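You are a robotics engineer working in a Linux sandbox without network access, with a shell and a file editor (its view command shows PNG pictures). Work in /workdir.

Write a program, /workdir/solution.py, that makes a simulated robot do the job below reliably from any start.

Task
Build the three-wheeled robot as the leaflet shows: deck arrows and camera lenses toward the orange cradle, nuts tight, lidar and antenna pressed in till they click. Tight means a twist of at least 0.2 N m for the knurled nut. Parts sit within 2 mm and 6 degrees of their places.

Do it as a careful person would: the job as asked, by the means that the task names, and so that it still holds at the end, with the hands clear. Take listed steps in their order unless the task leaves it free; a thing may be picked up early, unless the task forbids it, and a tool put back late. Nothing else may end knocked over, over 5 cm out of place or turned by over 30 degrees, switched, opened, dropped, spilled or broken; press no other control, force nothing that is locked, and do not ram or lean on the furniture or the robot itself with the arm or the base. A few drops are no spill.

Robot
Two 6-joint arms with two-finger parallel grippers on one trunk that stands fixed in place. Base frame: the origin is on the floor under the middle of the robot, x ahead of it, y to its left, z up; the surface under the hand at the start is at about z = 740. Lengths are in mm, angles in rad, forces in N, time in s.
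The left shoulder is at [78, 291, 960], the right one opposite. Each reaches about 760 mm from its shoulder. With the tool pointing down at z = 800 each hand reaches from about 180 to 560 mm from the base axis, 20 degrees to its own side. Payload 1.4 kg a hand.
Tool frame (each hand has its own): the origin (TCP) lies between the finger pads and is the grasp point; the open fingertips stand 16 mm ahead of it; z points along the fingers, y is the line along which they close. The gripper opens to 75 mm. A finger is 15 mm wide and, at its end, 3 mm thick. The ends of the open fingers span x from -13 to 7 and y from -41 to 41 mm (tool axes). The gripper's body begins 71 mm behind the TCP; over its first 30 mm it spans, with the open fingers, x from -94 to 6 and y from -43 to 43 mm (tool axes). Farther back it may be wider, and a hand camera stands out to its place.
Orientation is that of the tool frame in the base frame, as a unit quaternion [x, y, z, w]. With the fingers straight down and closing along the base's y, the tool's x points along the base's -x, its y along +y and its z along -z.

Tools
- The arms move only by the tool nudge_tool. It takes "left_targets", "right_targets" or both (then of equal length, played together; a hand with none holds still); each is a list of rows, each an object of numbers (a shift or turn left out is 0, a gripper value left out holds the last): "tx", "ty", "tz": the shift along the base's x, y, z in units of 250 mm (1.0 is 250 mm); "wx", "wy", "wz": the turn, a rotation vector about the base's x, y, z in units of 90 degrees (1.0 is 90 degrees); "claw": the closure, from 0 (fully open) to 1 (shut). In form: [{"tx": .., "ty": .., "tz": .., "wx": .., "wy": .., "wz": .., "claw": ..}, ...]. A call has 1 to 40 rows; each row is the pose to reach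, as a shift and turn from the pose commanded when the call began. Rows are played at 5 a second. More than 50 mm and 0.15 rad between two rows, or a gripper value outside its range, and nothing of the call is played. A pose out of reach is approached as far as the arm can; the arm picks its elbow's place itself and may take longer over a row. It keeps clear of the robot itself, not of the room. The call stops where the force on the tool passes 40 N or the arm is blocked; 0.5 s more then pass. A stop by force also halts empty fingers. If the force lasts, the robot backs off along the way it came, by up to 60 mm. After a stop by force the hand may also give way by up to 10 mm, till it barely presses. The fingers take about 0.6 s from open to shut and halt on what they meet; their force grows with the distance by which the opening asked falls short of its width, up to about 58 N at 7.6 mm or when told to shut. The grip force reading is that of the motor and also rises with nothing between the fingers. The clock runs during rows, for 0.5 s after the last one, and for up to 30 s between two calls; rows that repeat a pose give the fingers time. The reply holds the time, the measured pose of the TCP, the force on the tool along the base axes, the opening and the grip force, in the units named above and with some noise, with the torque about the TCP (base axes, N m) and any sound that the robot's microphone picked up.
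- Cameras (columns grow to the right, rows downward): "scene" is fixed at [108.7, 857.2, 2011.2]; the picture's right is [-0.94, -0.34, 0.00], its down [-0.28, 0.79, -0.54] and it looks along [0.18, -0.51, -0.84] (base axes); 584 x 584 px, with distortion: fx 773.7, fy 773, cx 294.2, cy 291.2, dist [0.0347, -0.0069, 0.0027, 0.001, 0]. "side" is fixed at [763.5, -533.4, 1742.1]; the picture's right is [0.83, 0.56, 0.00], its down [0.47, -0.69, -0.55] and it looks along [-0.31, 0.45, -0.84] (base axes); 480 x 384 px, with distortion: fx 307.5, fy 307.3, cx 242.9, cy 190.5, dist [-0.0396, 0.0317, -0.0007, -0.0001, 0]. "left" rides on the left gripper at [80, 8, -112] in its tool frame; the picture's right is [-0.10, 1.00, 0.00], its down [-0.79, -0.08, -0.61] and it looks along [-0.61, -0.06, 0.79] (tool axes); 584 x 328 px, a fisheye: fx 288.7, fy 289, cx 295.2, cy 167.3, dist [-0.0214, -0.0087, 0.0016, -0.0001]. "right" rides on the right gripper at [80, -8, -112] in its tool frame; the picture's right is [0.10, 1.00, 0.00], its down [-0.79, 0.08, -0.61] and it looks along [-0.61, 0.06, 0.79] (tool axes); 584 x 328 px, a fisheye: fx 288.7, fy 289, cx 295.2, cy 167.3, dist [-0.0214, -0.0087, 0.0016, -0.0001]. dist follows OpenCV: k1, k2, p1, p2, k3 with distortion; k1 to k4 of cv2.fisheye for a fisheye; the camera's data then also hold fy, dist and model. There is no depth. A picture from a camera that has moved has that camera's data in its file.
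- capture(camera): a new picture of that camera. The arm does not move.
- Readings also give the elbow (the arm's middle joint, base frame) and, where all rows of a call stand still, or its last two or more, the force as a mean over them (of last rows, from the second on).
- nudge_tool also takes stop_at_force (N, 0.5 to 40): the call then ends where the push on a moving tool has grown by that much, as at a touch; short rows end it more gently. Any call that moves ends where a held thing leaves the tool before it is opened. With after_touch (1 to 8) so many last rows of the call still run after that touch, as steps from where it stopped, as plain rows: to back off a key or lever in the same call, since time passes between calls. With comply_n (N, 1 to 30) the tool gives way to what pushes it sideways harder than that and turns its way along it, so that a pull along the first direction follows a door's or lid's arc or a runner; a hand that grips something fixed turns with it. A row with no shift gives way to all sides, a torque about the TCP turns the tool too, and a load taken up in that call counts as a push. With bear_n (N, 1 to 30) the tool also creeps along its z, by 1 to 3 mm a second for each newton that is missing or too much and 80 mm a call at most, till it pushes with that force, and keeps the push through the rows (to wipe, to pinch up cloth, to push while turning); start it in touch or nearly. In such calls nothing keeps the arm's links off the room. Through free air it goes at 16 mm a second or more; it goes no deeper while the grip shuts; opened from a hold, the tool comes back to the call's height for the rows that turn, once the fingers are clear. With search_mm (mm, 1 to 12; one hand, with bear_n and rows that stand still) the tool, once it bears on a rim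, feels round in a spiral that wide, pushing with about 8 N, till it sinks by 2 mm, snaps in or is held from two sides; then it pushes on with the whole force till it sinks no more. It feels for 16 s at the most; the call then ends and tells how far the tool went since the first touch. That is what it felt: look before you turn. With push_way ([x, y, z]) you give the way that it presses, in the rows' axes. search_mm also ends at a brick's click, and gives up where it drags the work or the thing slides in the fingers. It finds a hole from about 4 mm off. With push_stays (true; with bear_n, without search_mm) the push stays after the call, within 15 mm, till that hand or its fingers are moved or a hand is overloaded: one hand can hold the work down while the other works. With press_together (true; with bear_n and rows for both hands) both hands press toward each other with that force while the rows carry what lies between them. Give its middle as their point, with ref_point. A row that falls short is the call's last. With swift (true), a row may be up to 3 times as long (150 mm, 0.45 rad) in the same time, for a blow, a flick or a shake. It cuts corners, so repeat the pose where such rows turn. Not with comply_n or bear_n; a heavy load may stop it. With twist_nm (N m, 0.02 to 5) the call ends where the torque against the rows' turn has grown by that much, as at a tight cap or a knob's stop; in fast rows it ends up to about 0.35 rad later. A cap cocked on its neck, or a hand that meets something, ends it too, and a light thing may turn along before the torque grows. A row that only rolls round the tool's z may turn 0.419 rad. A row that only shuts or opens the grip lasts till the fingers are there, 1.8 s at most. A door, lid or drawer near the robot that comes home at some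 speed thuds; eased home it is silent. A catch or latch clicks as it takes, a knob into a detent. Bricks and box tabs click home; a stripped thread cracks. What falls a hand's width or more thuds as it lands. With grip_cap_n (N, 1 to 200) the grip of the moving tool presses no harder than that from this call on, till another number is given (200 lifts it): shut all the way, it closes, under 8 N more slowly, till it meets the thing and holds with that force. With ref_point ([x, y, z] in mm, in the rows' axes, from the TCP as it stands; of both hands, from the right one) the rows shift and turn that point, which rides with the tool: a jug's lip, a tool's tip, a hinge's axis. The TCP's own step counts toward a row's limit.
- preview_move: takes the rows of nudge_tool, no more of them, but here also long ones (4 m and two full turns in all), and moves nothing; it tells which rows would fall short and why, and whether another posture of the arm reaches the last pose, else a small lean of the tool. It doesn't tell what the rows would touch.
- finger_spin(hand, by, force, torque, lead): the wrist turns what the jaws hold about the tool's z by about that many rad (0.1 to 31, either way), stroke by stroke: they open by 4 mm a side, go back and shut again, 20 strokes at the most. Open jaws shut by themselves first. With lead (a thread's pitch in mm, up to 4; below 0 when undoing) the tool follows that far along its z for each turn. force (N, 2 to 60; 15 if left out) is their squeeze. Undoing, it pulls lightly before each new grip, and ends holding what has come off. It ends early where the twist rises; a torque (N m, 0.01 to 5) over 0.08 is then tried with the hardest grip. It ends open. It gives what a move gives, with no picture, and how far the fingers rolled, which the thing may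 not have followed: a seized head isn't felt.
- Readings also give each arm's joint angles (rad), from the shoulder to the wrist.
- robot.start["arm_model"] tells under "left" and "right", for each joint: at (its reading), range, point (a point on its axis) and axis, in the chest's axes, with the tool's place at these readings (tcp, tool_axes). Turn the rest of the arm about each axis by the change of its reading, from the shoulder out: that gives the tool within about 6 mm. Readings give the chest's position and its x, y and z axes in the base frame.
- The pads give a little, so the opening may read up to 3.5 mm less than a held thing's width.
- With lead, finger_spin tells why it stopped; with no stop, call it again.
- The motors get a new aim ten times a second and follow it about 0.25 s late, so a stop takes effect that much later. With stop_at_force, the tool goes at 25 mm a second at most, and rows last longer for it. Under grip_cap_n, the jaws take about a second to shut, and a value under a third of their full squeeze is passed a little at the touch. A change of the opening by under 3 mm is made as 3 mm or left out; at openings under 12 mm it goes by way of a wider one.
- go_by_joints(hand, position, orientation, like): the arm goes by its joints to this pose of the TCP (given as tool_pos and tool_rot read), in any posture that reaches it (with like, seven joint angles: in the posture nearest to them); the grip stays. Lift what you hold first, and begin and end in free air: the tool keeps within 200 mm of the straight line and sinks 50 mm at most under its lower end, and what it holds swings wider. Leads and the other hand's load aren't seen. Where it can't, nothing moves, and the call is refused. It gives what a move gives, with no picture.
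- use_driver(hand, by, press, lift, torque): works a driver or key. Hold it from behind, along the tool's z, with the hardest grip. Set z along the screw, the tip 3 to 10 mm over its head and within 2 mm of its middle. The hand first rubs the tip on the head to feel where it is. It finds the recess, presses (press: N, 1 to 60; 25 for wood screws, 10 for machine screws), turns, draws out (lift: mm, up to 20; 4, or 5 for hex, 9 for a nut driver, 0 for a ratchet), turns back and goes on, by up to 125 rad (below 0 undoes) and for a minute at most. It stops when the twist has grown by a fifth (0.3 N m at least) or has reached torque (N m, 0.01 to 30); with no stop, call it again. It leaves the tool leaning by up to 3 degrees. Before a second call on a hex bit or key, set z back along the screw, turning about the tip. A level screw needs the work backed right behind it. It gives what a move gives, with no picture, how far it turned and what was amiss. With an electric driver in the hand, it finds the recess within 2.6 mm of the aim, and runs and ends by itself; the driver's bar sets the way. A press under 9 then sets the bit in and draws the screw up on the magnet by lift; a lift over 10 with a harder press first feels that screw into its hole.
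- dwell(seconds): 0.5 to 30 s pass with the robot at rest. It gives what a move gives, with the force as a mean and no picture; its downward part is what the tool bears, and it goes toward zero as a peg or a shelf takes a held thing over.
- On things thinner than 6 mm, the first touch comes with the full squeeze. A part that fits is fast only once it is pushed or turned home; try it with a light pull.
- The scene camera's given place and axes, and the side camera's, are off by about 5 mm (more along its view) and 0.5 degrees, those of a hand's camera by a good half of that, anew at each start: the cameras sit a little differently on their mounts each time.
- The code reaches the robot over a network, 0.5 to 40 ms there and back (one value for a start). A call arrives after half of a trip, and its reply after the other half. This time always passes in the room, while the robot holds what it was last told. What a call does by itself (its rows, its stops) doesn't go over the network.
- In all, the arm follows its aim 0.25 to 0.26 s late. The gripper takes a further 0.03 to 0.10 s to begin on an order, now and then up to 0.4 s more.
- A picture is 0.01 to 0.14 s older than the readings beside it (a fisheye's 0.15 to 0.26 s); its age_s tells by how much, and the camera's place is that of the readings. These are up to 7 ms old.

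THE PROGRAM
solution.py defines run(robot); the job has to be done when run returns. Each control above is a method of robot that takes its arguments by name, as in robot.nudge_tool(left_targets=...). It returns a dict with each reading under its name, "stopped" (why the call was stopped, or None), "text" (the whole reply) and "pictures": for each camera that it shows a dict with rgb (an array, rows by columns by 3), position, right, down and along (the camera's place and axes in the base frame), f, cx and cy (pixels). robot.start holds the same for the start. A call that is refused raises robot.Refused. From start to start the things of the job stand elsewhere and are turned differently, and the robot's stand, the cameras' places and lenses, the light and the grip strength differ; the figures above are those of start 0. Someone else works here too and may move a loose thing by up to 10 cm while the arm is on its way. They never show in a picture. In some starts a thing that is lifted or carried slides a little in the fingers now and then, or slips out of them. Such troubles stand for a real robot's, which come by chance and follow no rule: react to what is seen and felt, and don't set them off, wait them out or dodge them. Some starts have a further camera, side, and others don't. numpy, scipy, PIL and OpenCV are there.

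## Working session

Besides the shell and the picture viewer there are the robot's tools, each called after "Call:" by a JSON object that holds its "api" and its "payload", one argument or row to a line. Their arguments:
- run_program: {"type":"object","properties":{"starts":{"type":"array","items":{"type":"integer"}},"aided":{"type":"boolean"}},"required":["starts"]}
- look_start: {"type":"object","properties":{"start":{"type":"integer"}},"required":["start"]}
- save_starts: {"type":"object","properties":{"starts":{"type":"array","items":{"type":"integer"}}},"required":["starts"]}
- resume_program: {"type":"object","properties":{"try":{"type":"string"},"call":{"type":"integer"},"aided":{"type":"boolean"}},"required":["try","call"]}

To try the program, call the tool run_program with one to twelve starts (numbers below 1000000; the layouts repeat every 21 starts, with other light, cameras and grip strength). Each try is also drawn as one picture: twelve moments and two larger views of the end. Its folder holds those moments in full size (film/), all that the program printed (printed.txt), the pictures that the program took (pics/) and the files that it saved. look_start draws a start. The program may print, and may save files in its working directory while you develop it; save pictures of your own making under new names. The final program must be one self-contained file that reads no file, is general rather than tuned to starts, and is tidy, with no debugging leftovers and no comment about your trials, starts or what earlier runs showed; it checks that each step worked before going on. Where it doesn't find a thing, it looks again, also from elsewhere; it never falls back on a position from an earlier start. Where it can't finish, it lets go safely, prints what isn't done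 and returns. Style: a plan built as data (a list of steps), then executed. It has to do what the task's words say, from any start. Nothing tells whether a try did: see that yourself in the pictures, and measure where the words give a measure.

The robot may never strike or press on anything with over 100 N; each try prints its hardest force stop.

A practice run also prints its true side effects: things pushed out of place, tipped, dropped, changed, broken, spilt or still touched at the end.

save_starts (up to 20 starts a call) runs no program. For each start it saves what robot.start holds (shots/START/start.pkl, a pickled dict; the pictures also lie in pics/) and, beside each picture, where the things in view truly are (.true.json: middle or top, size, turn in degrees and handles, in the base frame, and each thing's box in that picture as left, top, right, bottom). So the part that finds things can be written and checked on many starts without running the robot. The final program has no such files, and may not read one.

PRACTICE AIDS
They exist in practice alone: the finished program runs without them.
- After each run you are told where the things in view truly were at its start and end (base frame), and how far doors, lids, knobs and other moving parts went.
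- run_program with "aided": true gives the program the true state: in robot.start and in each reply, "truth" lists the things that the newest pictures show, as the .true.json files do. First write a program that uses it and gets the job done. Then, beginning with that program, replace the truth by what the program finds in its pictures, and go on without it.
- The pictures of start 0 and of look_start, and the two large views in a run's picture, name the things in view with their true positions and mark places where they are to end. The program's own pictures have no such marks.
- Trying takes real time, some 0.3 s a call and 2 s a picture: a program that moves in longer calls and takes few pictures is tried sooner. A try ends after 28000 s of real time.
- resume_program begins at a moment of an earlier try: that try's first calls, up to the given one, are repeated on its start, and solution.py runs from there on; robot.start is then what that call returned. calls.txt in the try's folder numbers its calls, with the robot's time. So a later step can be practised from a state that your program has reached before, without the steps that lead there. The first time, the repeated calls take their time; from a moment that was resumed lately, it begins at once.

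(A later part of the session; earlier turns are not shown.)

```bash
cd /workdir; cat src/j_hands.py src/k_plan.py
```

```text
# ---------------------------------------------------------------- handling

DECKS = ("lower", "upper")
WEIGHTS = {"drive": 1.4, "battery": 1.2, "lower": 0.9, "upper": 0.8, "lidar": 0.8, "computer": 0.5, "stereo": 0.5, "nut": 0.4}
NUT_WIDTH, PITCH, TIGHT = 26.2, 1.0, 0.25
SNUG, LOOSE = spread(0.8, 0.8, 0.6, 1.2, 1.2, 1.5), spread(1.5, 1.5, 4, 3, 3, 3)
SLIDES = spread(0.5, 0.1, 0.5, 0.3, 1.2, 0.3), spread(2.5, 0.3, 2.5, 1.5, 5, 1.5), spread(7, 1, 7, 3, 18, 3)


def outline(half_x, half_y, z=0):
    return np.array([(x, y, z) for x in (-half_x, half_x) for y in (-half_y, half_y)])


def circle(radius, z=0, turns=ROUND):
    return carry(turns, [(-radius, 0, z)])[:, 0]


# The points with which a part meets its seat, and how much lower than the last the first of them is held on the way in.
# A part that goes over a stud leans the other way.
FEET = {"drive": (outline(13.5, 17.5, -14.5), 3.6), "battery": (outline(17.6, 35.5), 3.6), "computer": (outline(16.5, 27.6), 3.2),
        "stereo": (outline(11.3, 32.3), 3.2), "lidar": (circle(9), 1.2), "antenna": (circle(3.2, -8), 0.5),
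        "short": (circle(3, -15), -0.5), "long": (circle(3, -25), -0.5), "nut": (circle(3), -0.4),
        **{kind: (circle(STUD_OUT, 0, THIRDS), 2.0) for kind in DECKS}}


@dataclass
class Step:
    """One part and its seat: a frame on the base part, and how far above it the part begins to engage."""
    kind: str
    base: str
    frame: np.ndarray
    entry: float
    drops: tuple = (0,)
    finish: str = "rest"
    catch: float = 3.8


def right(miss):
    """Whether a part that is this far from its seat counts as sitting in it."""
    return norm(miss[:2]) < 1.7 and miss[2] > -1.7 and norm(miss[3:]) < radians(4.5)


class Hands:
    """Picks parts up, sets them down and seats them."""

    def __init__(self, eyes):
        self.eyes, self.rig, self.sight, self.planner = eyes, eyes.rig, eyes.sight, Planner(eyes.rig)

    def tool_for(self, body, frame):
        """The pose of the tool that puts the part that it holds at this frame."""
        return frame @ inverse(self.sight.belief.values[body])

    def spare(self, arm, body, tool, width, most):
        """The opening that leaves the fingers as much room beside the part as beside all else."""
        openings = np.minimum(width + 2 * np.arange(3.5, most + 0.1, 0.5), OPEN)
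        postures, space = arm.joints_for(np.array([backed(tool, height) for height in (0, 12, 25)])), Space(arm, skip=[body])
        room = [min(space.gaps(arm.balls(postures, opening, loaded=False), floor=1).min() + 1.5, (opening - width) / 2)
                for opening in openings]
        return openings[np.argmax(room)]

    def overlap(self, body, tool):
        """How far the fingertips reach down beside the part."""
        skin = carry(self.sight.where(body), body.shape.skin)
        tips = carry(tool, [(-5, 0, 15), (7, 0, 15)])
        return skin[norm((skin - tips[0])[:, :2], axis=1) < 30, 2].max(initial=0) - tips[:, 2].min()

    def reach(self, arm, body, grasp, width):
        """Brings the open fingers down beside the part; tells whether it stayed where it was meanwhile."""
        def goal():
            return self.sight.where(body) @ grasp

        opening = self.spare(arm, body, goal(), width, 8)
        travel(arm, arm.joints_for(backed(goal(), HOVER)), opening)
        if not self.eyes.check(self.eyes.shoot(arm.hand), body):
            return False
        spare = (opening - width) / 2
        weights = np.diag(1 / np.array([2, min(2, spare / 3), 3, 0.04, 0.06, 0.04])) @ twist_axes(goal()).T
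        above = np.clip(self.overlap(body, goal()) + 6, 10, HOVER - 8)
        arm.follow(arm.line(backed(goal(), above)), pace=20)
        if not self.eyes.check(self.eyes.shoot(arm.hand), body):
            return False
        arm.settle(backed(goal(), above), weights, 4)
        arm.follow(arm.line(goal(), 5), pace=10, touching=True)
        note("pick miss", twist_between(arm.tool, goal()) @ twist_axes(goal()) * np.repeat([1, 57.3], 3), "above", above, "opening", opening)  #dbg
        arm.settle(goal(), np.diag(1 / np.array([2.5, 2.5, 2.2, 0.05, 0.07, 0.05])) @ twist_axes(goal()).T, 3, touching=True)
        if norm(twist_between(arm.tool, goal())[:3]) > 5.5:
            raise Trouble(f"the fingers do not get down beside the {body.name}")
        return True

    def pick(self, body, move):
        """Grips the part; tells whether it stayed where it was till then."""
        arm = move.arm
        if not self.reach(arm, body, move.grasp, move.width):
            return False
        arm.relax()
        arm.grip(0)
        note("gripped", arm.opening, move.width, self.rig.reply[arm.hand + "_gripper_force"])  #dbg
        if not max(SHUT, move.width - 4.5) < arm.opening < move.width + 2.5:
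            raise Trouble(f"the fingers do not hold the {body.name} as meant")
        self.sight.attach(body, arm.hand, move.grasp)
        arm.friction.weigh(WEIGHTS.get(body.kind, 0.2))
        return True

    def let_go(self, arm, rise, cov):
        body = arm.load
        opening = self.spare(arm, body, arm.tool, arm.opening, 5)
        arm.relax()
        self.sight.release(body, cov)
        arm.friction.weigh(0)
        arm.grip(opening)
        arm.rise(max(rise, self.overlap(body, arm.tool) + 8))

    def set_down(self, arm, frame):
        body = arm.load
        travel(arm, arm.joints_for(shift(z=HOVER) @ self.tool_for(body, frame)))
        self.see(arm, [arm.hand])
        arm.follow(arm.line(shift(z=6) @ self.tool_for(body, frame)), pace=20)
        arm.follow(arm.line(shift(z=-4) @ self.tool_for(body, frame), 4), pace=5, touching=True)
        note("set down", twist_between(self.sight.where(body), frame) * np.repeat([1, 57.3], 3))  #dbg
        self.let_go(arm, HOVER, spread(2, 2, 2, 3, 3, 3))
        self.eyes.check(self.eyes.shoot(arm.hand), body)

    # ---- seating

    def seat_frame(self, step):
        return self.sight.where(self.eyes.parts(step.base)[0]) @ step.frame

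    def seat_frames(self, step):
        """All frames at which the part may be let go, and what each costs."""
        turns, drops = KINDS[step.kind].turns, np.array(step.drops)
        return (shift(z=drops)[:, None] @ self.seat_frame(step) @ turns).reshape(-1, 4, 4), np.repeat(drops / 24, len(turns))

    def miss(self, body, step):
        """The twist from the part to its seat, turns that don't matter aside."""
        frame, seat, turns = self.sight.where(body), self.seat_frame(step), KINDS[step.kind].turns
        if len(turns) < len(ROUND):
            return min((twist_between(frame, goal) for goal in seat @ turns), key=lambda twist: norm(twist[3:]))
        axis = frame[:3, 2] * (np.sign(frame[2, 2]) if len(turns) > len(ROUND) else 1)
        lean = np.cross(axis, seat[:3, 2])
        return np.r_[seat[:3, 3] - frame[:3, 3], unit(lean) * np.arctan2(norm(lean), axis @ seat[:3, 2])]

    def aligned(self, body, step, height, twist=np.zeros(6)):
        """The pose of the tool that holds the part square over its seat, this far up, but for a twist about its foot."""
        seat, foot = twisted(self.sight.where(body), self.miss(body, step)), self.foot(body, step)
        return self.tool_for(body, twisted(shift(z=height) @ seat, twist_at(self.sight.where(body)[:3, 3] - foot) @ twist))

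    def foot(self, body, step):
        return self.sight.where(body)[:3, 3] + UP * FEET[step.kind][0][0, 2]

    def height(self, body, step):
        return -self.miss(body, step)[2]

    def engaged(self, body, step):
        """Whether the part is in its seat or on its stud, if not all the way down."""
        miss = self.miss(body, step)
        return norm(miss[:2]) < 4 and -4 < -miss[2] < step.entry - 2 and norm(miss[3:]) < radians(10)

    def lean(self, step, way):
        """The turn that dips the part's leading corner, so that it finds the seat first and stops at its far wall."""
        feet, dip = FEET[step.kind]
        feet = (feet * (1, 1, 0)) @ self.seat_frame(step)[:3, :3].T
        slope = np.linalg.pinv(feet)[:, (feet @ way).argmax()]
        return np.cross(UP, slope) * dip / np.ptp(feet @ slope)

    def watch(self, arm, step, way):
        """Brings the other hand's camera to where it sees the seat from another side; gives the cameras to look with."""
        other, target = self.rig.other(arm), carry(self.seat_frame(step), (0, 0, step.entry + SHAPES[step.kind].corners[:, 2].min()))
        view = self.sight.where(self.eyes.album[-1])[:3, 2] * (1, 1, 0)
        try:
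            space = Space.beside(other, way)
            other.follow(Space.beside(other).route(space.viewpoint(target, 190, 330, 32, unlike=[unit(view)])))
            return arm.hand, other.hand
        except Trouble:
            return arm.hand,

    def see(self, arm, cameras):
        """Measures the part that the hand holds with these cameras; it has slid only if that fits clearly better."""
        if arm.opening < SHUT:
            raise Trouble(f"the {arm.load.name} has slipped out of the fingers")
        sight, body, pictures, trials = self.sight, arm.load, [self.eyes.shoot(camera) for camera in cameras], []
        prior = sight.belief
        for doubt, order in itertools.product(SLIDES, itertools.permutations(pictures)):
            sight.belief = prior.copy()
            sight.loosen_grip(body, doubt)
            shares = [sight.fit(picture, body, 0.42) for picture in order]
            slid = norm(carry(sight.belief.values[body] - prior.values[body], body.shape.corners), axis=1).mean()
            trials.append((np.mean([max(share, 0.3) for share in shares if share is not None] or [1]) - min(slid / 35, 0.25), sight.belief))
            note("  see", shares, slid, trials[-1][0])  #dbg
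            if trials[-1][0] > 0.75 + 0.1 * (len(cameras) == 1):
                break
        sight.belief = max(trials, key=lambda trial: trial[0])[1]

    def approach(self, arm, step, cameras):
        """Brings the part just over its seat and a little short of it, moving outward last."""
        body, out = arm.load, arm.outward(self.seat_frame(step)[:3, 3])
        lean, level = self.lean(step, out), step.entry + abs(FEET[step.kind][1]) / 2 + 3
        arm.follow(arm.line(self.aligned(body, step, level + 1, np.r_[-6 * out, lean])), pace=10)
        self.see(arm, cameras)
        goal = self.aligned(body, step, level, np.r_[-1.5 * out, lean])
        arm.follow(arm.line(goal), pace=6)
        span = norm(FEET[step.kind][0][0, :2]) * (len(KINDS[step.kind].turns) < len(ROUND))
        weights = np.vstack([np.r_[np.cross(UP, out), 0, 0, 0] / 2, np.r_[0, 0, 0, out] / 0.025, np.r_[0, 0, 0, UP] * span / 0.45])
        arm.settle(goal, weights @ twist_at(self.foot(body, step) - arm.tool[:3, 3]), 3, usable=(0, 4, 5))
        note("approach", self.state(arm, step), "lean", np.degrees(lean))  #dbg

    def state(self, arm, step):  #dbg
        m, out = self.miss(arm.load, step), arm.outward(self.seat_frame(step)[:3, 3])  #dbg
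        m = -twist_at(self.foot(arm.load, step) - self.sight.where(arm.load)[:3, 3]) @ m  #dbg
        return np.r_[m[:3] @ out, m[:3] @ np.cross(UP, out), m[2] - step.entry, np.degrees(m[3:])]  #dbg

    def rub(self, arm, step, level, depth, advance):
        """Rubs the part from side to side under a light push, and outward, till it sinks this deep under the level it rides on."""
        body, foot = arm.load, self.foot(arm.load, step)
        out, slopes = arm.outward(foot), arm.jacobian(foot)
        side = np.cross(UP, out)
        ways = np.array([np.r_[out, 0, 0, 0], np.r_[side, 0, 0, 0], np.r_[UP, 0, 0, 0], np.r_[0, 0, 0, UP]]) @ slopes
        outward, across, about = np.zeros((3, 6))
        outward[1:3], across[0] = np.linalg.solve(ways[[0, 2], 1:3], (1, 0)), 1 / ways[1, 0]
        about[[0, 5]] = np.linalg.solve(ways[[1, 3]][:, [0, 5]], (0, 1)) * (step.kind in DECKS)

        def off():
            miss = twist_at(self.foot(body, step) - self.sight.where(body)[:3, 3]) @ self.miss(body, step)
            return -miss[:3] @ out, -miss[:3] @ side

        press, clicks = arm.friction.lag(arm.joints, 1)[1] + radians(0.45), self.rig.clicks
        aim = arm.reading + arm.friction.lag(arm.joints, np.array([0, 0, -0.8 * bool(advance), 0, 0, 0]))
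        aim += slopes[2] * -2 / 1000 / STIFFNESS - off()[1] * across
        swing, last, heights = 7, off(), [self.height(body, step)]
        for count in range(24):
            aloft = bool(advance) and heights[-1] > level + 0.5
            if aloft and count > 3 and heights[-3] - heights[-1] < 0.5:
                level, aloft, press = heights[-1], False, press - radians(0.24)
            press += radians(0.12) * (aloft and count > 0)
            fall = np.clip(heights[-1] - level - 0.5, 0, 6) if aloft else 1.5 * (heights[-1] < step.entry - 1.8)
            aim[1] = arm.reading[1] + press + fall / -ways[2, 1]
            aim += outward * advance * (np.clip(-2.5 - last[0], 0, 2) + (not aloft))
            arm.send([aim + (-1) ** count * swing * across + (-1) ** (count // 2) * radians(2) * about * (not aloft)], pace=4)
            now = off()
            heights.append(self.height(body, step))
            note("  rub", count, self.state(arm, step), "swing", swing, "lag", np.degrees(arm.aim - arm.reading))  #dbg
            if heights[-1] < level - depth or self.rig.clicks > clicks:
                return True
            if now[0] > 3 or not advance and count > 4:
                break
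            swing, last = np.clip(swing + 0.4 * (5.5 - abs(now[1] - last[1])) * (count > 0), 4, 15), now
        return False

    def insert(self, arm, step, move):
        """Carries the part over its seat and gets it started there; gives the cameras that see this."""
        body, drop = arm.load, (move.target - self.seat_frame(step))[2, 3]
        way = arm.joints_for(shift(z=np.linspace(step.entry + 14 - drop, 0, 4)) @ self.tool_for(body, move.target))
        if not np.isfinite(way).all():
            raise Trouble(f"the {body.name} is not held so that it reaches its seat")
        travel(arm, way[0])
        self.see(arm, [arm.hand])
        cameras = self.watch(arm, step, way[1:])
        for attempt in range(4):
            self.approach(arm, step, cameras)
            caught = self.rub(arm, step, step.entry, step.catch, 0.6)
            self.eyes.jostle(0.3, 0.5)
            if caught:
                return cameras
            self.see(arm, cameras); note("missed", self.state(arm, step))  #dbg
            arm.follow(arm.line(shift(z=step.entry + 8 - self.height(body, step)) @ arm.tool), pace=8, touching=True)
            self.see(arm, cameras)
        raise Trouble(f"the {body.name} does not go into its seat")

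    def lower(self, arm, step, height):
        """Straightens the part and slides it down its seat to this height."""
        body = arm.load
        for attempt in range(3):
            arm.follow(arm.line(self.aligned(body, step, height - 4), 6), pace=8, touching=True)
            note("down", self.state(arm, step), self.height(body, step), "to", height)  #dbg
            if self.height(body, step) < height + 2.5 or self.rub(arm, step, height + 2.5, 0, 0):
                return

    def centre(self, arm, step, cameras):
        """Takes the part off the walls of its pocket, in which it has some play."""
        body = arm.load
        self.see(arm, cameras)
        note("centre", self.miss(body, step) * np.repeat([1, 57.3], 3))  #dbg
        if norm(self.miss(body, step)[:2]) > 1.1:
            weights = np.diag(1 / np.array([1.2, 1.2, 2.5, 0.04, 0.04, 0.04])) @ twist_at(self.foot(body, step) - arm.tool[:3, 3])
            arm.settle(self.aligned(body, step, 1.8), weights, 6, touching=True)
            note("centred", self.miss(body, step) * np.repeat([1, 57.3], 3))  #dbg

    def press(self, arm, point, clicks):
        """Pushes straight down at this point, harder and harder, till there have been more than so many clicks."""
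        park(self.rig.other(arm))
        push = -arm.jacobian(point)[2] / 1000 / STIFFNESS
        start = arm.reading + arm.friction.lag(arm.joints, np.sign(push) * (abs(push) > 2e-4))
        for force in (5, 11, 17, 23, 28, 32, 35):
            if self.rig.clicks == clicks:
                arm.send([start + push * force] * 2, pace=12)
                note("press", force, arm.tool[:3, 3], "F", self.rig.reply[arm.hand + "_force"], self.rig.reply[arm.hand + "_ft_torque"], "lag", np.degrees(arm.aim - arm.reading), self.rig.clicks - clicks)  #dbg
        arm.send([start], pace=20)

    def push(self, arm, body, clicks):
        """Presses on the part's top with the tips of the shut fingers."""
        arm.grip(0)
        top = carry(self.sight.where(body), (0, 0, body.shape.corners[:, 2].max()))
        tool = pose(arm.tool[:3, :3], top) @ shift(-1, 0, -15)
        arm.follow(arm.line(shift(z=8) @ tool), pace=15)
        arm.follow(arm.line(shift(z=-4) @ tool, 4), pace=6, touching=True)
        self.press(arm, top, clicks)
        arm.rise(HOVER)

    def screw(self, body, step):
        """Turns the nut down stroke by stroke. The pads squeeze it so lightly that they slip once it is tight."""
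        arm, tools = self.planner.stroke(body, self.seat_frame(step))
        middle = len(tools) // 2
        park(self.rig.other(arm))

        def path(lift=0):
            return arm.joints_for(pose(at=self.sight.where(body)[:3, 3] + lift * UP) @ tools)

        self.reach(arm, body, inverse(self.sight.where(body)) @ arm.tool_at(path()[middle]), NUT_WIDTH)
        opening, squeeze, advance, idle, twists = arm.opening, 2.0, PITCH / len(ROUND), [], [0]

        def twist():
            return self.rig.reply[arm.hand + "_ft_torque"][2] - np.median(idle or [0.15])

        arm.swing(path()[middle - 1::-1], opening)
        for count in range(int(8 / advance / (len(tools) - 1)) + 10):
            postures = path(-1)
            done = int(np.clip((self.height(body, step) - 0.3) / advance, 1, 1 if twists[-1] > 0.1 else len(tools) - 1))
            arm.swing(postures[1:done + 1], NUT_WIDTH - squeeze)
            while twist() < 0.11 and done < len(tools) - 1:
                note("creep", done, self.height(body, step) - done * advance, "M", self.rig.reply[arm.hand + "_ft_torque"])  #dbg
                done += 1
                arm.play(arm.lead(postures[done:done + 1])[0], {}, swift=True)
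            note("turned", count, done, twist(), "M", self.rig.reply[arm.hand + "_ft_torque"], "F", self.rig.reply[arm.hand + "_force"], arm.opening, self.rig.reply[arm.hand + "_gripper_force"], "lag", np.degrees(arm.aim - arm.reading), "off", twist_between(arm.tool_at(path()[done]), arm.tool)[:3] @ arm.tool[:3, :3])  #dbg
            twists.append(twist())
            if twists[-1] < 0.11:
                idle.append(self.rig.reply[arm.hand + "_ft_torque"][2])
                self.sight.nudge([body], -done * advance * UP, spread(0.01, 0.01, 0.2, 0.01, 0.01, 0.01))
            else:
                squeeze += 1.5
            if min(twists[-2:]) > TIGHT or squeeze > 12:
                break
            arm.swing(path()[done - 1::-1], opening)
            if count % 3 == 2:
                self.eyes.jostle(0.2, 0.4)
                self.sight.fit(self.eyes.shoot(arm.hand), body, 0.4)
                note("height", self.height(body, step))  #dbg
        if globals().get("after_screw"): after_screw(arm, path, done, opening)  #dbg
        arm.swing(path()[done:done + 1], opening)
        arm.rise(HOVER)
        self.eyes.jostle(0.7, 1.5)
        if min(twists[-2:]) < TIGHT and np.mean(sorted(twists)[-3:]) < TIGHT - 0.04:
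            raise Trouble(f"the {body.name} does not get tight")
        self.verify(body, step, [arm.hand])

    def verify(self, body, step, cameras, height=0):
        """Checks by eye, if need be from more sides, that the part sits in its seat or this far up on it."""
        sight, eyes = self.sight, self.eyes
        seat = inverse(self.seat_frame(step)) @ shift(z=height) @ twisted(sight.where(body), self.miss(body, step))
        pictures, body.seated = [eyes.shoot(camera) for camera in cameras], False

        def trial(prior, doubt):
            """The belief, the share of edges found and the miss, when the part may be this far from its place."""
            sight.belief = prior.copy()
            sight.tie(body, eyes.parts(step.base)[0], self.seat_frame(step) @ seat, doubt)
            areas = np.array([sight.presence(picture, body)[1] for picture in pictures])
            shares = [(sight.fit(pictures[k], body, 0.3), areas[k] ** 0.5) for k in np.argsort(-areas) if areas[k] > 170]
            shares, weights = np.array([found for found in shares if found[0] is not None] or [(0, 1)]).T
            return sight.belief, np.average(shares, weights=weights), self.miss(body, step) + np.r_[height * UP, 0, 0, 0]

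        for looks in range(3):
            if looks:
                target, views = carry(self.seat_frame(step), body.shape.middle), [sight.where(old)[:3, 2] for old in pictures]
                pictures.append(eyes.look(eyes.nearest_arm(target), target, 170, 300, 40, unlike=unit(np.array(views) * (1, 1, 0))))
            prior = sight.belief
            (snug, share, miss), (loose, best, far) = (trial(prior, doubt) for doubt in (SNUG, (1 + looks) ** 2 * LOOSE))
            note("verify", share, miss * np.repeat([1, 57.3], 3), best, far * np.repeat([1, 57.3], 3))  #dbg
            body.seated = share > 0.42 and right(miss) and (share > best - 0.08 or right(far))
            sight.belief = snug if body.seated else prior
            if body.seated:
                return
        sight.belief = loose
        if best < 0.4:
            eyes.relocate([body])
        raise Trouble(f"the {body.name} does not sit right")

    # ---- whole steps

    def candidates(self, step):
        """The loose parts of the step's kind, the nearest to the seat first."""
        bodies = [body for body in self.eyes.parts(step.kind) if not body.seated]
        if not bodies:
            self.eyes.survey()
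            raise Trouble(f"the {KINDS[step.kind].name} was not to be seen")
        return sorted(bodies, key=lambda body: norm((self.sight.where(body) - self.seat_frame(step))[:3, 3]))

    def choose(self, bodies, step, whim):
        """The first of these parts that can be taken, with its first move."""
        for body in bodies:
            if move := self.planner.plan(body, *self.seat_frames(step), step.entry + 14, whim):
                return body, move
        self.eyes.relocate(bodies)
        raise Trouble(f"no hand gets hold of the {KINDS[step.kind].name}")

    def advance(self, step, clicks, whim):
        """Makes the next move toward the step's end; tells whether that is reached."""
        self.eyes.keep(0)
        self.eyes.hints = {step.kind: shift(z=np.arange(0, step.entry + 3, 3)) @ self.seat_frame(step)}
        bodies = self.candidates(step)
        body, engaged = bodies[0], self.engaged(bodies[0], step)
        if step.kind == "stereo" and body not in self.eyes.faced:
            self.eyes.face(body)
            return False
        if engaged and step.finish == "screw":
            self.screw(body, step)
            return True
        if engaged and right(self.miss(body, step)) and (step.finish in ("rest", "centre") or self.rig.clicks > clicks):
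            self.verify(body, step, [])
            return True
        body, move = self.choose(bodies[:1] if engaged else bodies, step, whim)
        note("move", move.arm.hand, move.width, move.final, move.target[:3, 3], np.degrees(move.arm.joints_for(self.sight.where(body) @ move.grasp)), np.degrees(move.arm.joints_for(move.target @ move.grasp)))  #dbg
        arm, cameras, drop = move.arm, [move.arm.hand], (move.target - self.seat_frame(step))[2, 3]
        if not self.pick(body, move):
            return False
        if not engaged:
            arm.rise(HOVER, pace=15)
            self.see(arm, [arm.hand])
            if not move.final:
                self.set_down(arm, move.target)
                return False
            cameras = self.insert(arm, step, move)
        if step.finish != "screw":
            self.lower(arm, step, drop)
        if step.finish == "centre":
            self.centre(arm, step, cameras)
        if step.finish == "press":
            self.press(arm, self.foot(body, step), clicks)
        self.let_go(arm, max(step.entry + 12 - drop, 30), np.zeros((6, 6)))
        if step.finish == "push" and self.rig.clicks == clicks:
            self.push(arm, body, clicks)
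        if step.finish in ("press", "push"):
            if self.rig.clicks == clicks:
                raise Trouble(f"the {body.name} does not click")
            cameras = [arm.hand]
        self.verify(body, step, cameras, drop * (step.finish == "screw"))
        if step.finish == "screw":
            self.screw(body, step)
        return True

    def recover(self, step):
        """Leaves both hands empty and in free air, and every part's place known."""
        for arm in sorted(self.rig.arms.values(), key=lambda arm: bool(arm.load)):
            body = arm.load
            arm.reset()
            if body:
                arm.grip(0)
            if body and arm.opening > SHUT and self.engaged(body, step):
                self.let_go(arm, step.entry + 12, spread(1, 1, 3, 2, 2, 2))
            elif body and arm.opening > SHUT:
                if Space(arm).clearance(arm.joints[None])[0] < 20:
                    arm.rise(HOVER, pace=15)
                self.see(arm, [arm.hand])
                self.set_down(arm, self.planner.spot_for(arm))
            elif body:
                self.sight.release(body, spread(3, 3, 3, 5, 5, 5))
                arm.friction.weigh(0)
                arm.rise(HOVER)
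                self.eyes.relocate([body])
            else:
                if Space(arm).clearance(arm.joints[None])[0] < 12:
                    arm.grip(min(arm.opening + 8, OPEN))
                    arm.rise(HOVER)
                with suppress(Trouble):
                    park(arm)

    def place(self, step):
        """Takes a part of the step's kind to its seat, if need be in several moves and after mishaps."""
        clicks, mishaps, sound = self.rig.clicks, 0, True
        for _ in range(16):
            try:
                if not sound:
                    self.recover(step)
                sound = True
                if self.advance(step, clicks, min(mishaps, 3)):
                    return
            except (Trouble, self.rig.robot.Refused) as trouble:
                print(f"Trying again: {trouble}.")
                note("TROUBLE", trouble)  #dbg
                mishaps, sound = mishaps + 1, False
                if mishaps > globals().get("MAX_MISHAPS", 99): break  #dbg
        raise Trouble(f"the {KINDS[step.kind].name} could not be fitted")
# ---------------------------------------------------------------- the job

PLAN = [
    *(Step("drive", "chassis", third @ shift(78, 0, 45), 11.4) for third in THIRDS),
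    *(Step("short", "chassis", third @ shift(-STUD_OUT, 0, 45), 101, (0, 12, 24, 36)) for third in THIRDS),
    Step("lower", "chassis", shift(z=60), 71, (0, 10, 20)),
    Step("computer", "lower", shift(52.1, 0, 4), 7, finish="centre"),
    Step("battery", "lower", shift(-8.1, 0, 4), 12, finish="centre"),
    *(Step("long", "chassis", third @ shift(-STUD_OUT, 0, 89), 67, (0, 12, 24, 36)) for third in THIRDS),
    Step("upper", "chassis", shift(z=114), 17),
    *(Step("nut", "chassis", third @ shift(-STUD_OUT, 0, 118), 13, (6.7,), "screw") for third in THIRDS),
    Step("antenna", "upper", shift(-30.2, 52, 12.6), 8, (2,), "press", 3),
    Step("lidar", "upper", shift(z=8.7), 8.3, (2,), "push", 3),
    Step("stereo", "upper", shift(57.9, 0, 4), 7, finish="centre"),
]


def run(robot):
    hands, todo = Hands(Eyes(Rig(robot))), list(PLAN)
    try:
        hands.eyes.calibrate()
        hands.eyes.survey()
        checkpoint(hands.eyes, "surveyed")  #dbg
        while todo:
            note("=== STEP", len(PLAN) - len(todo), todo[0].kind)  #dbg
            hands.place(todo[0])
            todo.pop(0)
            checkpoint(hands.eyes)  #dbg
    except (Trouble, robot.Refused) as trouble:
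        print(f"Giving up: {trouble}.")
        with suppress(Trouble, robot.Refused):
            hands.recover(todo[0])
    for arm in hands.rig.arms.values():
        with suppress(Trouble, robot.Refused):
            park(arm)
    print("Not fitted: " + ", ".join(KINDS[step.kind].name for step in todo) if todo else "The robot is built.")
```

```bash
cd /workdir; cat src/f_arm.py src/g_space.py
```

```text
# ---------------------------------------------------------------- moving the arms

OPEN, SHUT = 75.0, 1.0
STIFFNESS = np.array([80.0, 80, 80, 10, 10, 10])
# How far the joints trail their aims: against their motion, then for each N m of load against their motion and at rest.
DRAG, LOADED_DRAG, DROOP = radians([(0.36, 0.29, 0.2, 0.78, 0.78, 0.78), (0, 0.14, 0.18, 0.55, 1.1, 0), (0, -0.03, -0.05, -0.27, -0.86, 0)])
SCATTER = radians([0.06, 0.15, 0.12, 0.15, 0.12, 0.12])


class Trouble(Exception):
    """Something did not go as meant; the step may be tried again."""


def backed(tools, distance):
    """The tool poses drawn back as nearly straight up as the open fingers can without sweeping sideways."""
    closing = tools[..., :3, 1]
    return pose(at=distance * unit(UP - closing * closing[..., 2:])) @ tools


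class Friction:
    """Learns how far an arm's joints trail their aims: a factor on each one's drag and droop, and the weight in the hand."""

    def __init__(self, hand):
        self.hand, self.factors, self.cov = hand, np.r_[np.ones(12), 0], np.diag(np.repeat([0.15, 0.5, 0], [6, 6, 1]) ** 2)

    def terms(self, joints, ways):
        load, lift = gravity_load(self.hand, joints), jacobian(self.hand, joints, tool_at(self.hand, joints)[:3, 3])[2]
        return np.c_[np.diag(ways * (DRAG + LOADED_DRAG * abs(load))), np.diag(DROOP * load), lift / 1000 / STIFFNESS]

    def lag(self, joints, ways=0):
        return self.terms(joints, ways) @ self.factors

    def weigh(self, weight):
        self.factors[-1], self.cov[-1], self.cov[:, -1] = weight, 0, 0
        self.cov[-1, -1] = (0.5 * weight) ** 2

    def learn(self, joints, ways, lag):
        """Takes in the lags after a slow move. Folding or stretching the arm hardly moves the tool, and is followed loosely."""
        moved, folding = ways != 0, radians([0, 0.35, -0.8, 0.65, 0, 0])
        terms, noise = self.terms(joints, ways)[moved], (np.diag(1.7 * SCATTER) ** 2 + np.outer(folding, folding))[moved][:, moved]
        surprise = np.clip(lag[moved] - terms @ self.factors, -0.025, 0.025)
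        gain = self.cov @ terms.T @ np.linalg.inv(terms @ self.cov @ terms.T + noise)
        self.factors += gain @ surprise
        self.cov += np.diag(np.repeat([0.015, 0.05, 0], [6, 6, 1]) ** 2) - gain @ terms @ self.cov


class Arm:
    """Drives one arm by its joints. Friction makes each joint trail its aim, so the aim leads by what was learnt of that."""

    def __init__(self, rig, hand):
        self.rig, self.sight, self.hand = rig, rig.sight, hand
        self.aim, self.friction, self.stopped = self.reading, Friction(hand), False

    @property
    def reading(self):
        return self.sight.postures[self.hand].joints

    @property
    def joints(self):
        return self.sight.joints(self.hand)

    @property
    def tool(self):
        return self.sight.tool(self.hand)

    @property
    def opening(self):
        return self.sight.openings[self.hand]

    @property
    def load(self):
        return next((body for body in self.sight.bodies if body.hand == self.hand), None)

    def joints_for(self, tools):
        return joints_for(self.hand, inverse(self.sight.stand(self.hand)) @ tools)

    def tool_at(self, joints):
        return self.sight.stand(self.hand) @ tool_at(self.hand, joints)

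    def jacobian(self, point):
        stand = self.sight.stand(self.hand)
        return twist_axes(stand) @ jacobian(self.hand, self.joints, carry(inverse(stand), point))

    def outward(self, point):
        return unit((point - arm_base(self.hand)) * (1, 1, 0))

    def strain(self, joints):
        """A cost for postures near the joints' limits or at full stretch; infinite beyond."""
        read = joints - self.sight.belief.values[self.hand, "zero"]
        room = np.minimum(np.minimum(read, joints) - JOINT_LOW, JOINT_HIGH - np.maximum(read, joints))
        room[..., 2] = np.minimum(room[..., 2], read[..., 2] - 0.42)
        cost = (np.maximum(0.3 - room, 0) ** 2).sum(-1) * 15
        return np.where((room > 0.07).all(-1), cost, np.inf)

    def balls(self, joints, opening=None, loaded=True):
        """The balls of hand, load and arm at these postures."""
        local = hand_balls(self.hand, self.opening if opening is None else opening)
        if loaded and self.load:
            skin = carry(self.sight.belief.values[self.load], self.load.shape.skin[:int(20 + 2 * self.load.shape.radius)])
            local = np.vstack([local, np.c_[skin, np.full(len(skin), 3)]])
        links = link_balls(self.hand, joints)
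        links[..., :3] = carry(self.sight.stand(self.hand), links[..., :3])
        return np.concatenate([placed(self.tool_at(joints), local), links], -2)

    def play(self, rows, openings, **options):
        """Plays rows of aims, and the openings that are given by row."""
        for first in range(0, len(rows), 40):
            start, targets = tool_at(self.hand, self.aim), []
            for row, self.aim in enumerate(rows[first:first + 40], first):
                twist = twist_between(start, tool_at(self.hand, self.aim)) / np.repeat([250, np.pi / 2], 3)
                targets.append(dict(zip(("tx", "ty", "tz", "wx", "wy", "wz"), twist.tolist())))
                if openings.get(row) is not None:
                    targets[-1]["claw"] = float(np.clip(1 - openings[row] / OPEN, 0, 1))
            reply = self.rig.take_in(self.rig.robot.nudge_tool(**{self.hand + "_targets": targets}, **options))
            short = [key for key in reply if "out of reach" in key]
            if reply["stopped"] or short:
                trailing = 0 if reply["stopped"] else self.sight.postures[self.hand].factors[self.hand, "play"]
                self.aim, self.stopped = self.reading + self.friction.lag(self.joints, trailing), True
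                raise Trouble(f"the {self.hand} arm was stopped: {reply['stopped'] or short[0]}")

    def send(self, aims, pace=47, opening=None):
        """Plays these aims, with as many rows between them as the pace (mm a row) asks for. The fingers move from half way on."""
        rows, last = [], self.aim
        for aim in aims:
            tools = tool_at(self.hand, np.linspace(last, aim, 9))
            speed = 8 * norm([twist_between(a, b).reshape(2, 3) for a, b in zip(tools, tools[1:])], axis=2).max(0)
            count = int(max(speed[0] / pace, speed[1] / min(0.14, pace / 150))) + 1
            rows += list(np.linspace(last, aim, count + 1)[1:])
            last = aim
        rows += [last] * (pace > 20)
        self.play(rows, {max(len(rows) - 2, 0) // 2: opening})

    def lead(self, path):
        """Aims that take the true joints along the path, and the way that each joint goes last."""
        play = self.sight.postures[self.hand].factors[self.hand, "play"]
        last, lag, ways, aims = self.joints, self.aim - self.reading, np.zeros(6), []
        for goal in path:
            moving = abs(goal - last) > 2e-4
            ways, play = (np.where(moving, np.sign(goal - last), old) for old in (ways, play))
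            wanted = np.where(moving, self.friction.lag(goal, ways), lag)
            if not aims:
                turning = np.where(moving, self.friction.lag(last, ways), lag) - lag
                aims += [self.aim + 0.85 * turning] * bool((abs(turning) > 0.007).any())
            aims.append(goal - self.sight.joint_error(self.sight.factors(self.hand, goal, play)) + wanted)
            last, lag = goal, wanted
        return aims, ways

    def follow(self, path, pace=47, touching=False, opening=None):
        """Moves the true joints along the path; slowly in free air, this also teaches how much they trail."""
        before, (aims, ways) = self.reading, self.lead(path)
        self.send(aims + aims[-1:], pace, opening)
        if pace <= 20 and not touching:
            self.friction.learn(self.joints, ways * ((self.reading - before) * ways > 0.002), self.aim - self.reading)

    def swing(self, path, opening):
        """Sets the fingers, then goes along the path at one posture a row."""
        aims = self.lead(path)[0]
        self.play([self.aim, *aims, aims[-1]], {0: opening}, swift=True)

    def line(self, goal, step=12):
        """Joint angles along the straight way to this pose of the tool."""
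        start = self.tool
        twist = twist_between(start, goal)
        count = int(max(norm(twist[:3]) / step, norm(twist[3:]) / 0.1)) + 1
        path = self.joints_for(np.array([twisted(start, twist * (k + 1) / count) for k in range(count)]))
        if not np.isfinite(path).all():
            raise Trouble(f"the {self.hand} arm does not reach that far")
        return path

    def rise(self, height, pace=20):
        """Draws the hand back by this much, or as far as it reaches."""
        path = self.joints_for((shift(z=np.linspace(0, height, 8)[1:]) @ self.tool) if self.load
                               else np.array([backed(self.tool, part * height / 7) for part in range(1, 8)]))
        reached = np.isfinite(path).all(1) & (path[:, 2] > 0.45)
        self.follow(path[reached] if reached.all() else [*path[reached], self.joints - (0, height / 500, 0, 0, 0, 0)], pace)

    def settle(self, goal, weights, tries, touching=False, usable=range(6)):
        """Brings the tool so near the goal that the weighted twist is under 1, moving as few joints as will do."""
        for _ in range(tries):
            miss = weights @ twist_between(self.tool, goal)
            if norm(miss) < 1:
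                return True
            slopes = weights @ self.jacobian(self.tool[:3, 3])
            choices = []
            for chosen in (list(chosen) for count in range(len(usable)) for chosen in itertools.combinations(usable, count + 1)):
                step, part = np.zeros(6), slopes[:, chosen]
                step[chosen] = np.linalg.solve(part.T @ part + 30 * np.eye(len(chosen)), part.T @ miss)
                choices.append((norm(miss - slopes @ step) ** 2 + norm(part * SCATTER[chosen]) ** 2, step))
            self.follow([self.joints + min(choices, key=lambda choice: choice[0])[1]], 10, touching)
        return norm(weights @ twist_between(self.tool, goal)) < 1

    def relax(self):
        """Puts each aim in the middle of its joint's dead band, so that the hand stays put when it lets go."""
        self.send([self.reading + self.friction.lag(self.joints)], pace=15)

    def reset(self):
        """Makes the aim known again after a stop, by sending the arm to where it is."""
        if self.stopped:
            reply, aim = self.rig.reply, self.reading
            with suppress(self.rig.robot.Refused):
                self.rig.take_in(self.rig.robot.go_by_joints(hand=self.hand, position=list(reply[self.hand + "_tool_pos"]),
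                                                             orientation=list(reply[self.hand + "_tool_rot"]),
                                                             like=list(reply[self.hand + "_joint angles"])))
                self.aim, self.stopped = aim, False

    def grip(self, opening):
        self.play([self.aim] * 2, {0: opening})


class Rig:
    """The robot: its readings, its cameras and its two arms."""

    def __init__(self, robot):
        self.robot, self.sight, self.clicks, self.floor = robot, Sight(), 0, BENCH + 140
        self.take_in(robot.start)
        self.arms = {hand: Arm(self, hand) for hand in HANDS}
        self.fixed_cameras = [camera for camera in ("scene", "side") if camera in robot.start["pictures"]]

    def take_in(self, reply):
        """Reads the joints, made finer by the tool's pose, which is rounded less."""
        for hand in HANDS:
            read, side = reply[hand + "_joint angles"], SIDE[hand]
            joints = np.array([side * read[0], read[1], read[3], read[4], side * (read[5] - np.pi / 2), side * read[6]])
            tool = pose(Rotation.from_quat(reply[hand + "_tool_rot"]).as_matrix(), reply[hand + "_tool_pos"])
            weights = 1 / np.repeat([0.14, 0.001], 3)
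            slopes = jacobian(hand, joints, tool[:3, 3]) * weights[:, None]
            miss = twist_between(tool_at(hand, joints), tool) * weights
            joints += np.linalg.solve(slopes.T @ slopes + np.eye(6) / 0.0004 ** 2, slopes.T @ miss)
            self.sight.read(hand, joints, reply[hand + "_gripper_width"])
        self.reply, self.still = reply, False
        self.clicks += "snap" in reply["text"] or "click" in reply["text"]
        if (extra := [line for line in reply["text"].split("\n") if not line.startswith(("left_", "right_", "chest", "t:", "stops so far", "left joints", "right joints"))]): note("TEXT", extra)  #dbg
        return reply

    def rest(self):
        """Lets the joints come to rest."""
        if not self.still:
            self.take_in(self.robot.dwell(seconds=0.5))
            self.still = True

    def capture(self, camera):
        self.rest()
        return self.sight.take(camera, self.robot.capture(camera=camera)["pictures"][camera])

    def other(self, arm):
        return next(other for other in self.arms.values() if other is not arm)


# ---------------------------------------------------------------- room to move

FAR = 45.0
PARKED = {hand: np.array([-0.45 * SIDE[hand], -0.15, 1.75, 1.2, 0, 0]) for hand in HANDS}


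class Space:
    """What one arm must keep clear of: the bench, the bodies that it does not hold, and further balls."""

    def __init__(self, arm, skip=(), balls=np.zeros((0, 4))):
        self.arm, self.balls, self.things = arm, balls, []
        for body in arm.sight.bodies:
            if body.hand != arm.hand and body not in skip:
                frame = arm.sight.where(body)
                corners = carry(frame, body.shape.corners)
                self.things.append((body.shape, inverse(frame), corners.min(0) - FAR, corners.max(0) + FAR))

    @classmethod
    def beside(cls, arm, postures=None, skip=()):
        """The space that the other arm leaves, where it is and where it is going to be."""
        other = arm.rig.other(arm)
        balls = other.balls(np.array([other.joints, *([] if postures is None else postures)]), loaded=False)
        coarse = np.concatenate([balls[:, :-11:9], balls[:, -11:]], 1)
        return cls(arm, skip, coarse.reshape(-1, 4) + (0, 0, 0, 14 if postures is None else 32))

    def gaps(self, balls, floor=None):
        """How far each ball is from everything, up to FAR."""
        flat = balls.reshape(-1, 4).astype(np.float32)
        middles, radii = flat[:, :3], flat[:, 3]
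        gaps = np.minimum(middles[:, 2] - radii - (floor or self.arm.rig.floor), FAR)
        lows, highs = (middles - radii[:, None]).T.copy(), (middles + radii[:, None]).T.copy()
        lowest, highest = lows.min(1), highs.max(1)

        def within(low, high):
            if (lowest > high).any() or (highest < low).any():
                return []
            return np.flatnonzero(((highs > low[:, None]) & (lows < high[:, None])).all(0))

        for shape, back, low, high in self.things:
            near = within(low, high)
            if len(near):
                gaps[near] = np.minimum(gaps[near], shape.distance(carry(back, middles[near])) - radii[near])
        if len(self.balls):
            reach = self.balls[:, 3:] + FAR
            near = within((self.balls[:, :3] - reach).min(0), (self.balls[:, :3] + reach).max(0))
            if len(near):
                apart = (cdist(middles[near], self.balls[:, :3]) - self.balls[:, 3]).min(1)
                gaps[near] = np.minimum(gaps[near], apart - radii[near])
        return gaps.reshape(balls.shape[:-1])

    def clearance(self, postures, opening=None, loaded=True):
        """The least gap at each posture. The robot guards its trunk by the aims that it is given, so these keep off it too."""
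        arm = self.arm
        gaps = self.gaps(arm.balls(postures, opening, loaded)).min(-1)
        aimed = tool_at(arm.hand, postures + arm.reading - arm.joints)
        near = aimed[:, 0, 3] < 350
        if near.any():
            balls = placed(aimed[near], hand_balls(arm.hand, arm.opening if opening is None else opening)[::-3])
            trunk = SHAPES["trunk"].distance(balls[..., :3].reshape(-1, 3)).reshape(len(balls), -1) - balls[..., 3]
            gaps[near] = np.minimum(gaps[near], trunk.min(1) - 12)
        return gaps

    def route(self, goal, opening=None, wanted=22):
        """Joint angles from here to the goal, straight or by way of higher postures."""
        arm, random = self.arm, self.arm.sight.random
        start = arm.joints
        ends = self.clearance(np.array([start, goal]), opening)

        def raised(joints, height):
            higher = arm.joints_for(shift(z=height) @ arm.tool_at(joints))
            return higher if np.isfinite(arm.strain(higher)) else joints - (0, height / 450, 0, 0, 0, 0)

        def drawn_in(joints, share):
            return joints + share * (np.r_[joints[0], PARKED[arm.hand][1:4], joints[4:]] - joints)

        ways = [[], *([raised(start, a), raised(goal, b)] for a, b in
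                      ((50, 50), (100, 50), (50, 100), (100, 100), (160, 100), (100, 160), (160, 160), (220, 220)))]
        ways += [[raised(start, height), drawn_in(start, share), drawn_in(goal, share), raised(goal, height)]
                 for share in (0.6, 1) for height in (50, 120)]
        ways += [[start + (aside, -0.1, 0, 0, 0, 0), drawn_in(start, 0.7) + (aside, 0, 0, 0, 0, 0), raised(goal, 100)] for aside in (-0.25, 0.25)]
        ways += [[raised(start, random.uniform(0, 120)), drawn_in((start + goal) / 2, random.random()) + random.normal(0, 0.3, 6),
                  raised(goal, random.uniform(0, 120))] for _ in range(25)]
        best, best_lack = None, np.inf
        for way in ways:
            if way and not np.isfinite(arm.strain(np.array(way))[1:-1]).all():
                continue
            corners = np.array([start, *way, goal])
            counts = (abs(np.diff(corners, axis=0)) @ (550, 550, 400, 250, 170, 110) / 25).astype(int) + 1
            path = np.vstack([np.linspace(a, b, n + 1)[1:] for a, b, n in zip(corners, corners[1:], counts)])
            places = arm.tool_at(np.vstack([start, path]))[:, :3, 3]
            run = np.cumsum(norm(np.diff(places, axis=0), axis=1))
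            needed = np.minimum(wanted, np.minimum(ends[0] + 0.25 * run, ends[1] + 0.25 * (run[-1] - run)) - 2)
            lack = (needed - self.clearance(path, opening)).max()
            if lack < best_lack:
                best, best_lack = corners[1:], lack
            if lack <= 0:
                break
        if best_lack > 0.45 * wanted:
            raise Trouble(f"the {arm.hand} arm finds no way")
        return best

    def viewpoint(self, target, near, far, slope, unlike=(), roll=None, wanted=24):
        """A posture whose camera sees the target from about this slope, and from another side than these directions."""
        arm, count = self.arm, 4000
        low, high = np.array([(-25, -25, -45, -100, 19, -16), (25, 62, 45, 100, 29, 16)])
        heading, tilt, side, rolled, up, across = radians(arm.sight.random.uniform(low, high, (count, 6))).T
        heading += np.arctan2(*(target - arm_base(arm.hand))[1::-1])
        tools = turn("z", heading) @ turn("y", np.pi - tilt) @ turn("x", side) @ turn("z", rolled)
        ways = (tools @ turn("y", -up) @ turn("x", across))[:, :3, 2]
        distance = arm.sight.random.uniform(near, far, count)
        tools[:, :3, 3] = target - ways * distance[:, None] - tools[:, :3, :3] @ (80, -8 * SIDE[arm.hand], -112)
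        postures = arm.joints_for(tools)
        cost = (arm.strain(postures) + distance / 120 + 0.2 * norm(postures - arm.joints, axis=1)
                + ((np.arcsin(-ways[:, 2]) - radians(slope)) / 0.35) ** 2)
        cost += sum(3 * (ways @ other) ** 2 for other in unlike) + (0 if roll is None else 4 * (postures[:, 5] - roll) ** 2)
        order, best, least = np.argsort(cost)[:np.isfinite(cost).sum()], None, np.inf
        for first in range(0, min(len(order), 1200), 60):
            chunk = order[first:first + 60]
            if cost[chunk[0]] > least:
                break
            lines = target - ways[chunk, None] * np.linspace(45, distance[chunk], 14).T[..., None]
            hidden = self.gaps(np.concatenate([lines, np.full(lines.shape[:2] + (1,), 6)], -1), BENCH).min(1) < 0
            total = np.where(self.clearance(postures[chunk]) > wanted, cost[chunk] + 4 * hidden, np.inf)
            if total.min() < least:
                best, least = chunk[total.argmin()], total.min()
        if best is None:
            raise Trouble(f"the {arm.hand} hand finds no place to look from")
        return postures[best]


def park(arm):
    arm.reset()
    if abs(arm.joints - PARKED[arm.hand]).max() > 0.1:
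        arm.follow(Space.beside(arm).route(PARKED[arm.hand]))


def travel(arm, goal, opening=None):
    """Takes the arm to this posture; the other one makes way if need be."""
    if not np.isfinite(goal).all():
        raise Trouble(f"the {arm.hand} arm does not reach that far")
    arm.reset()
    other, path, widest = arm.rig.other(arm), None, max(arm.opening, opening or 0)
    if Space.beside(other, goal[None]).clearance(other.joints[None])[0] > 20:
        with suppress(Trouble):
            path = Space.beside(arm).route(goal, widest)
    if path is None:
        park(other)
        path = Space.beside(arm).route(goal, widest)
    arm.follow(path, opening=opening)
```

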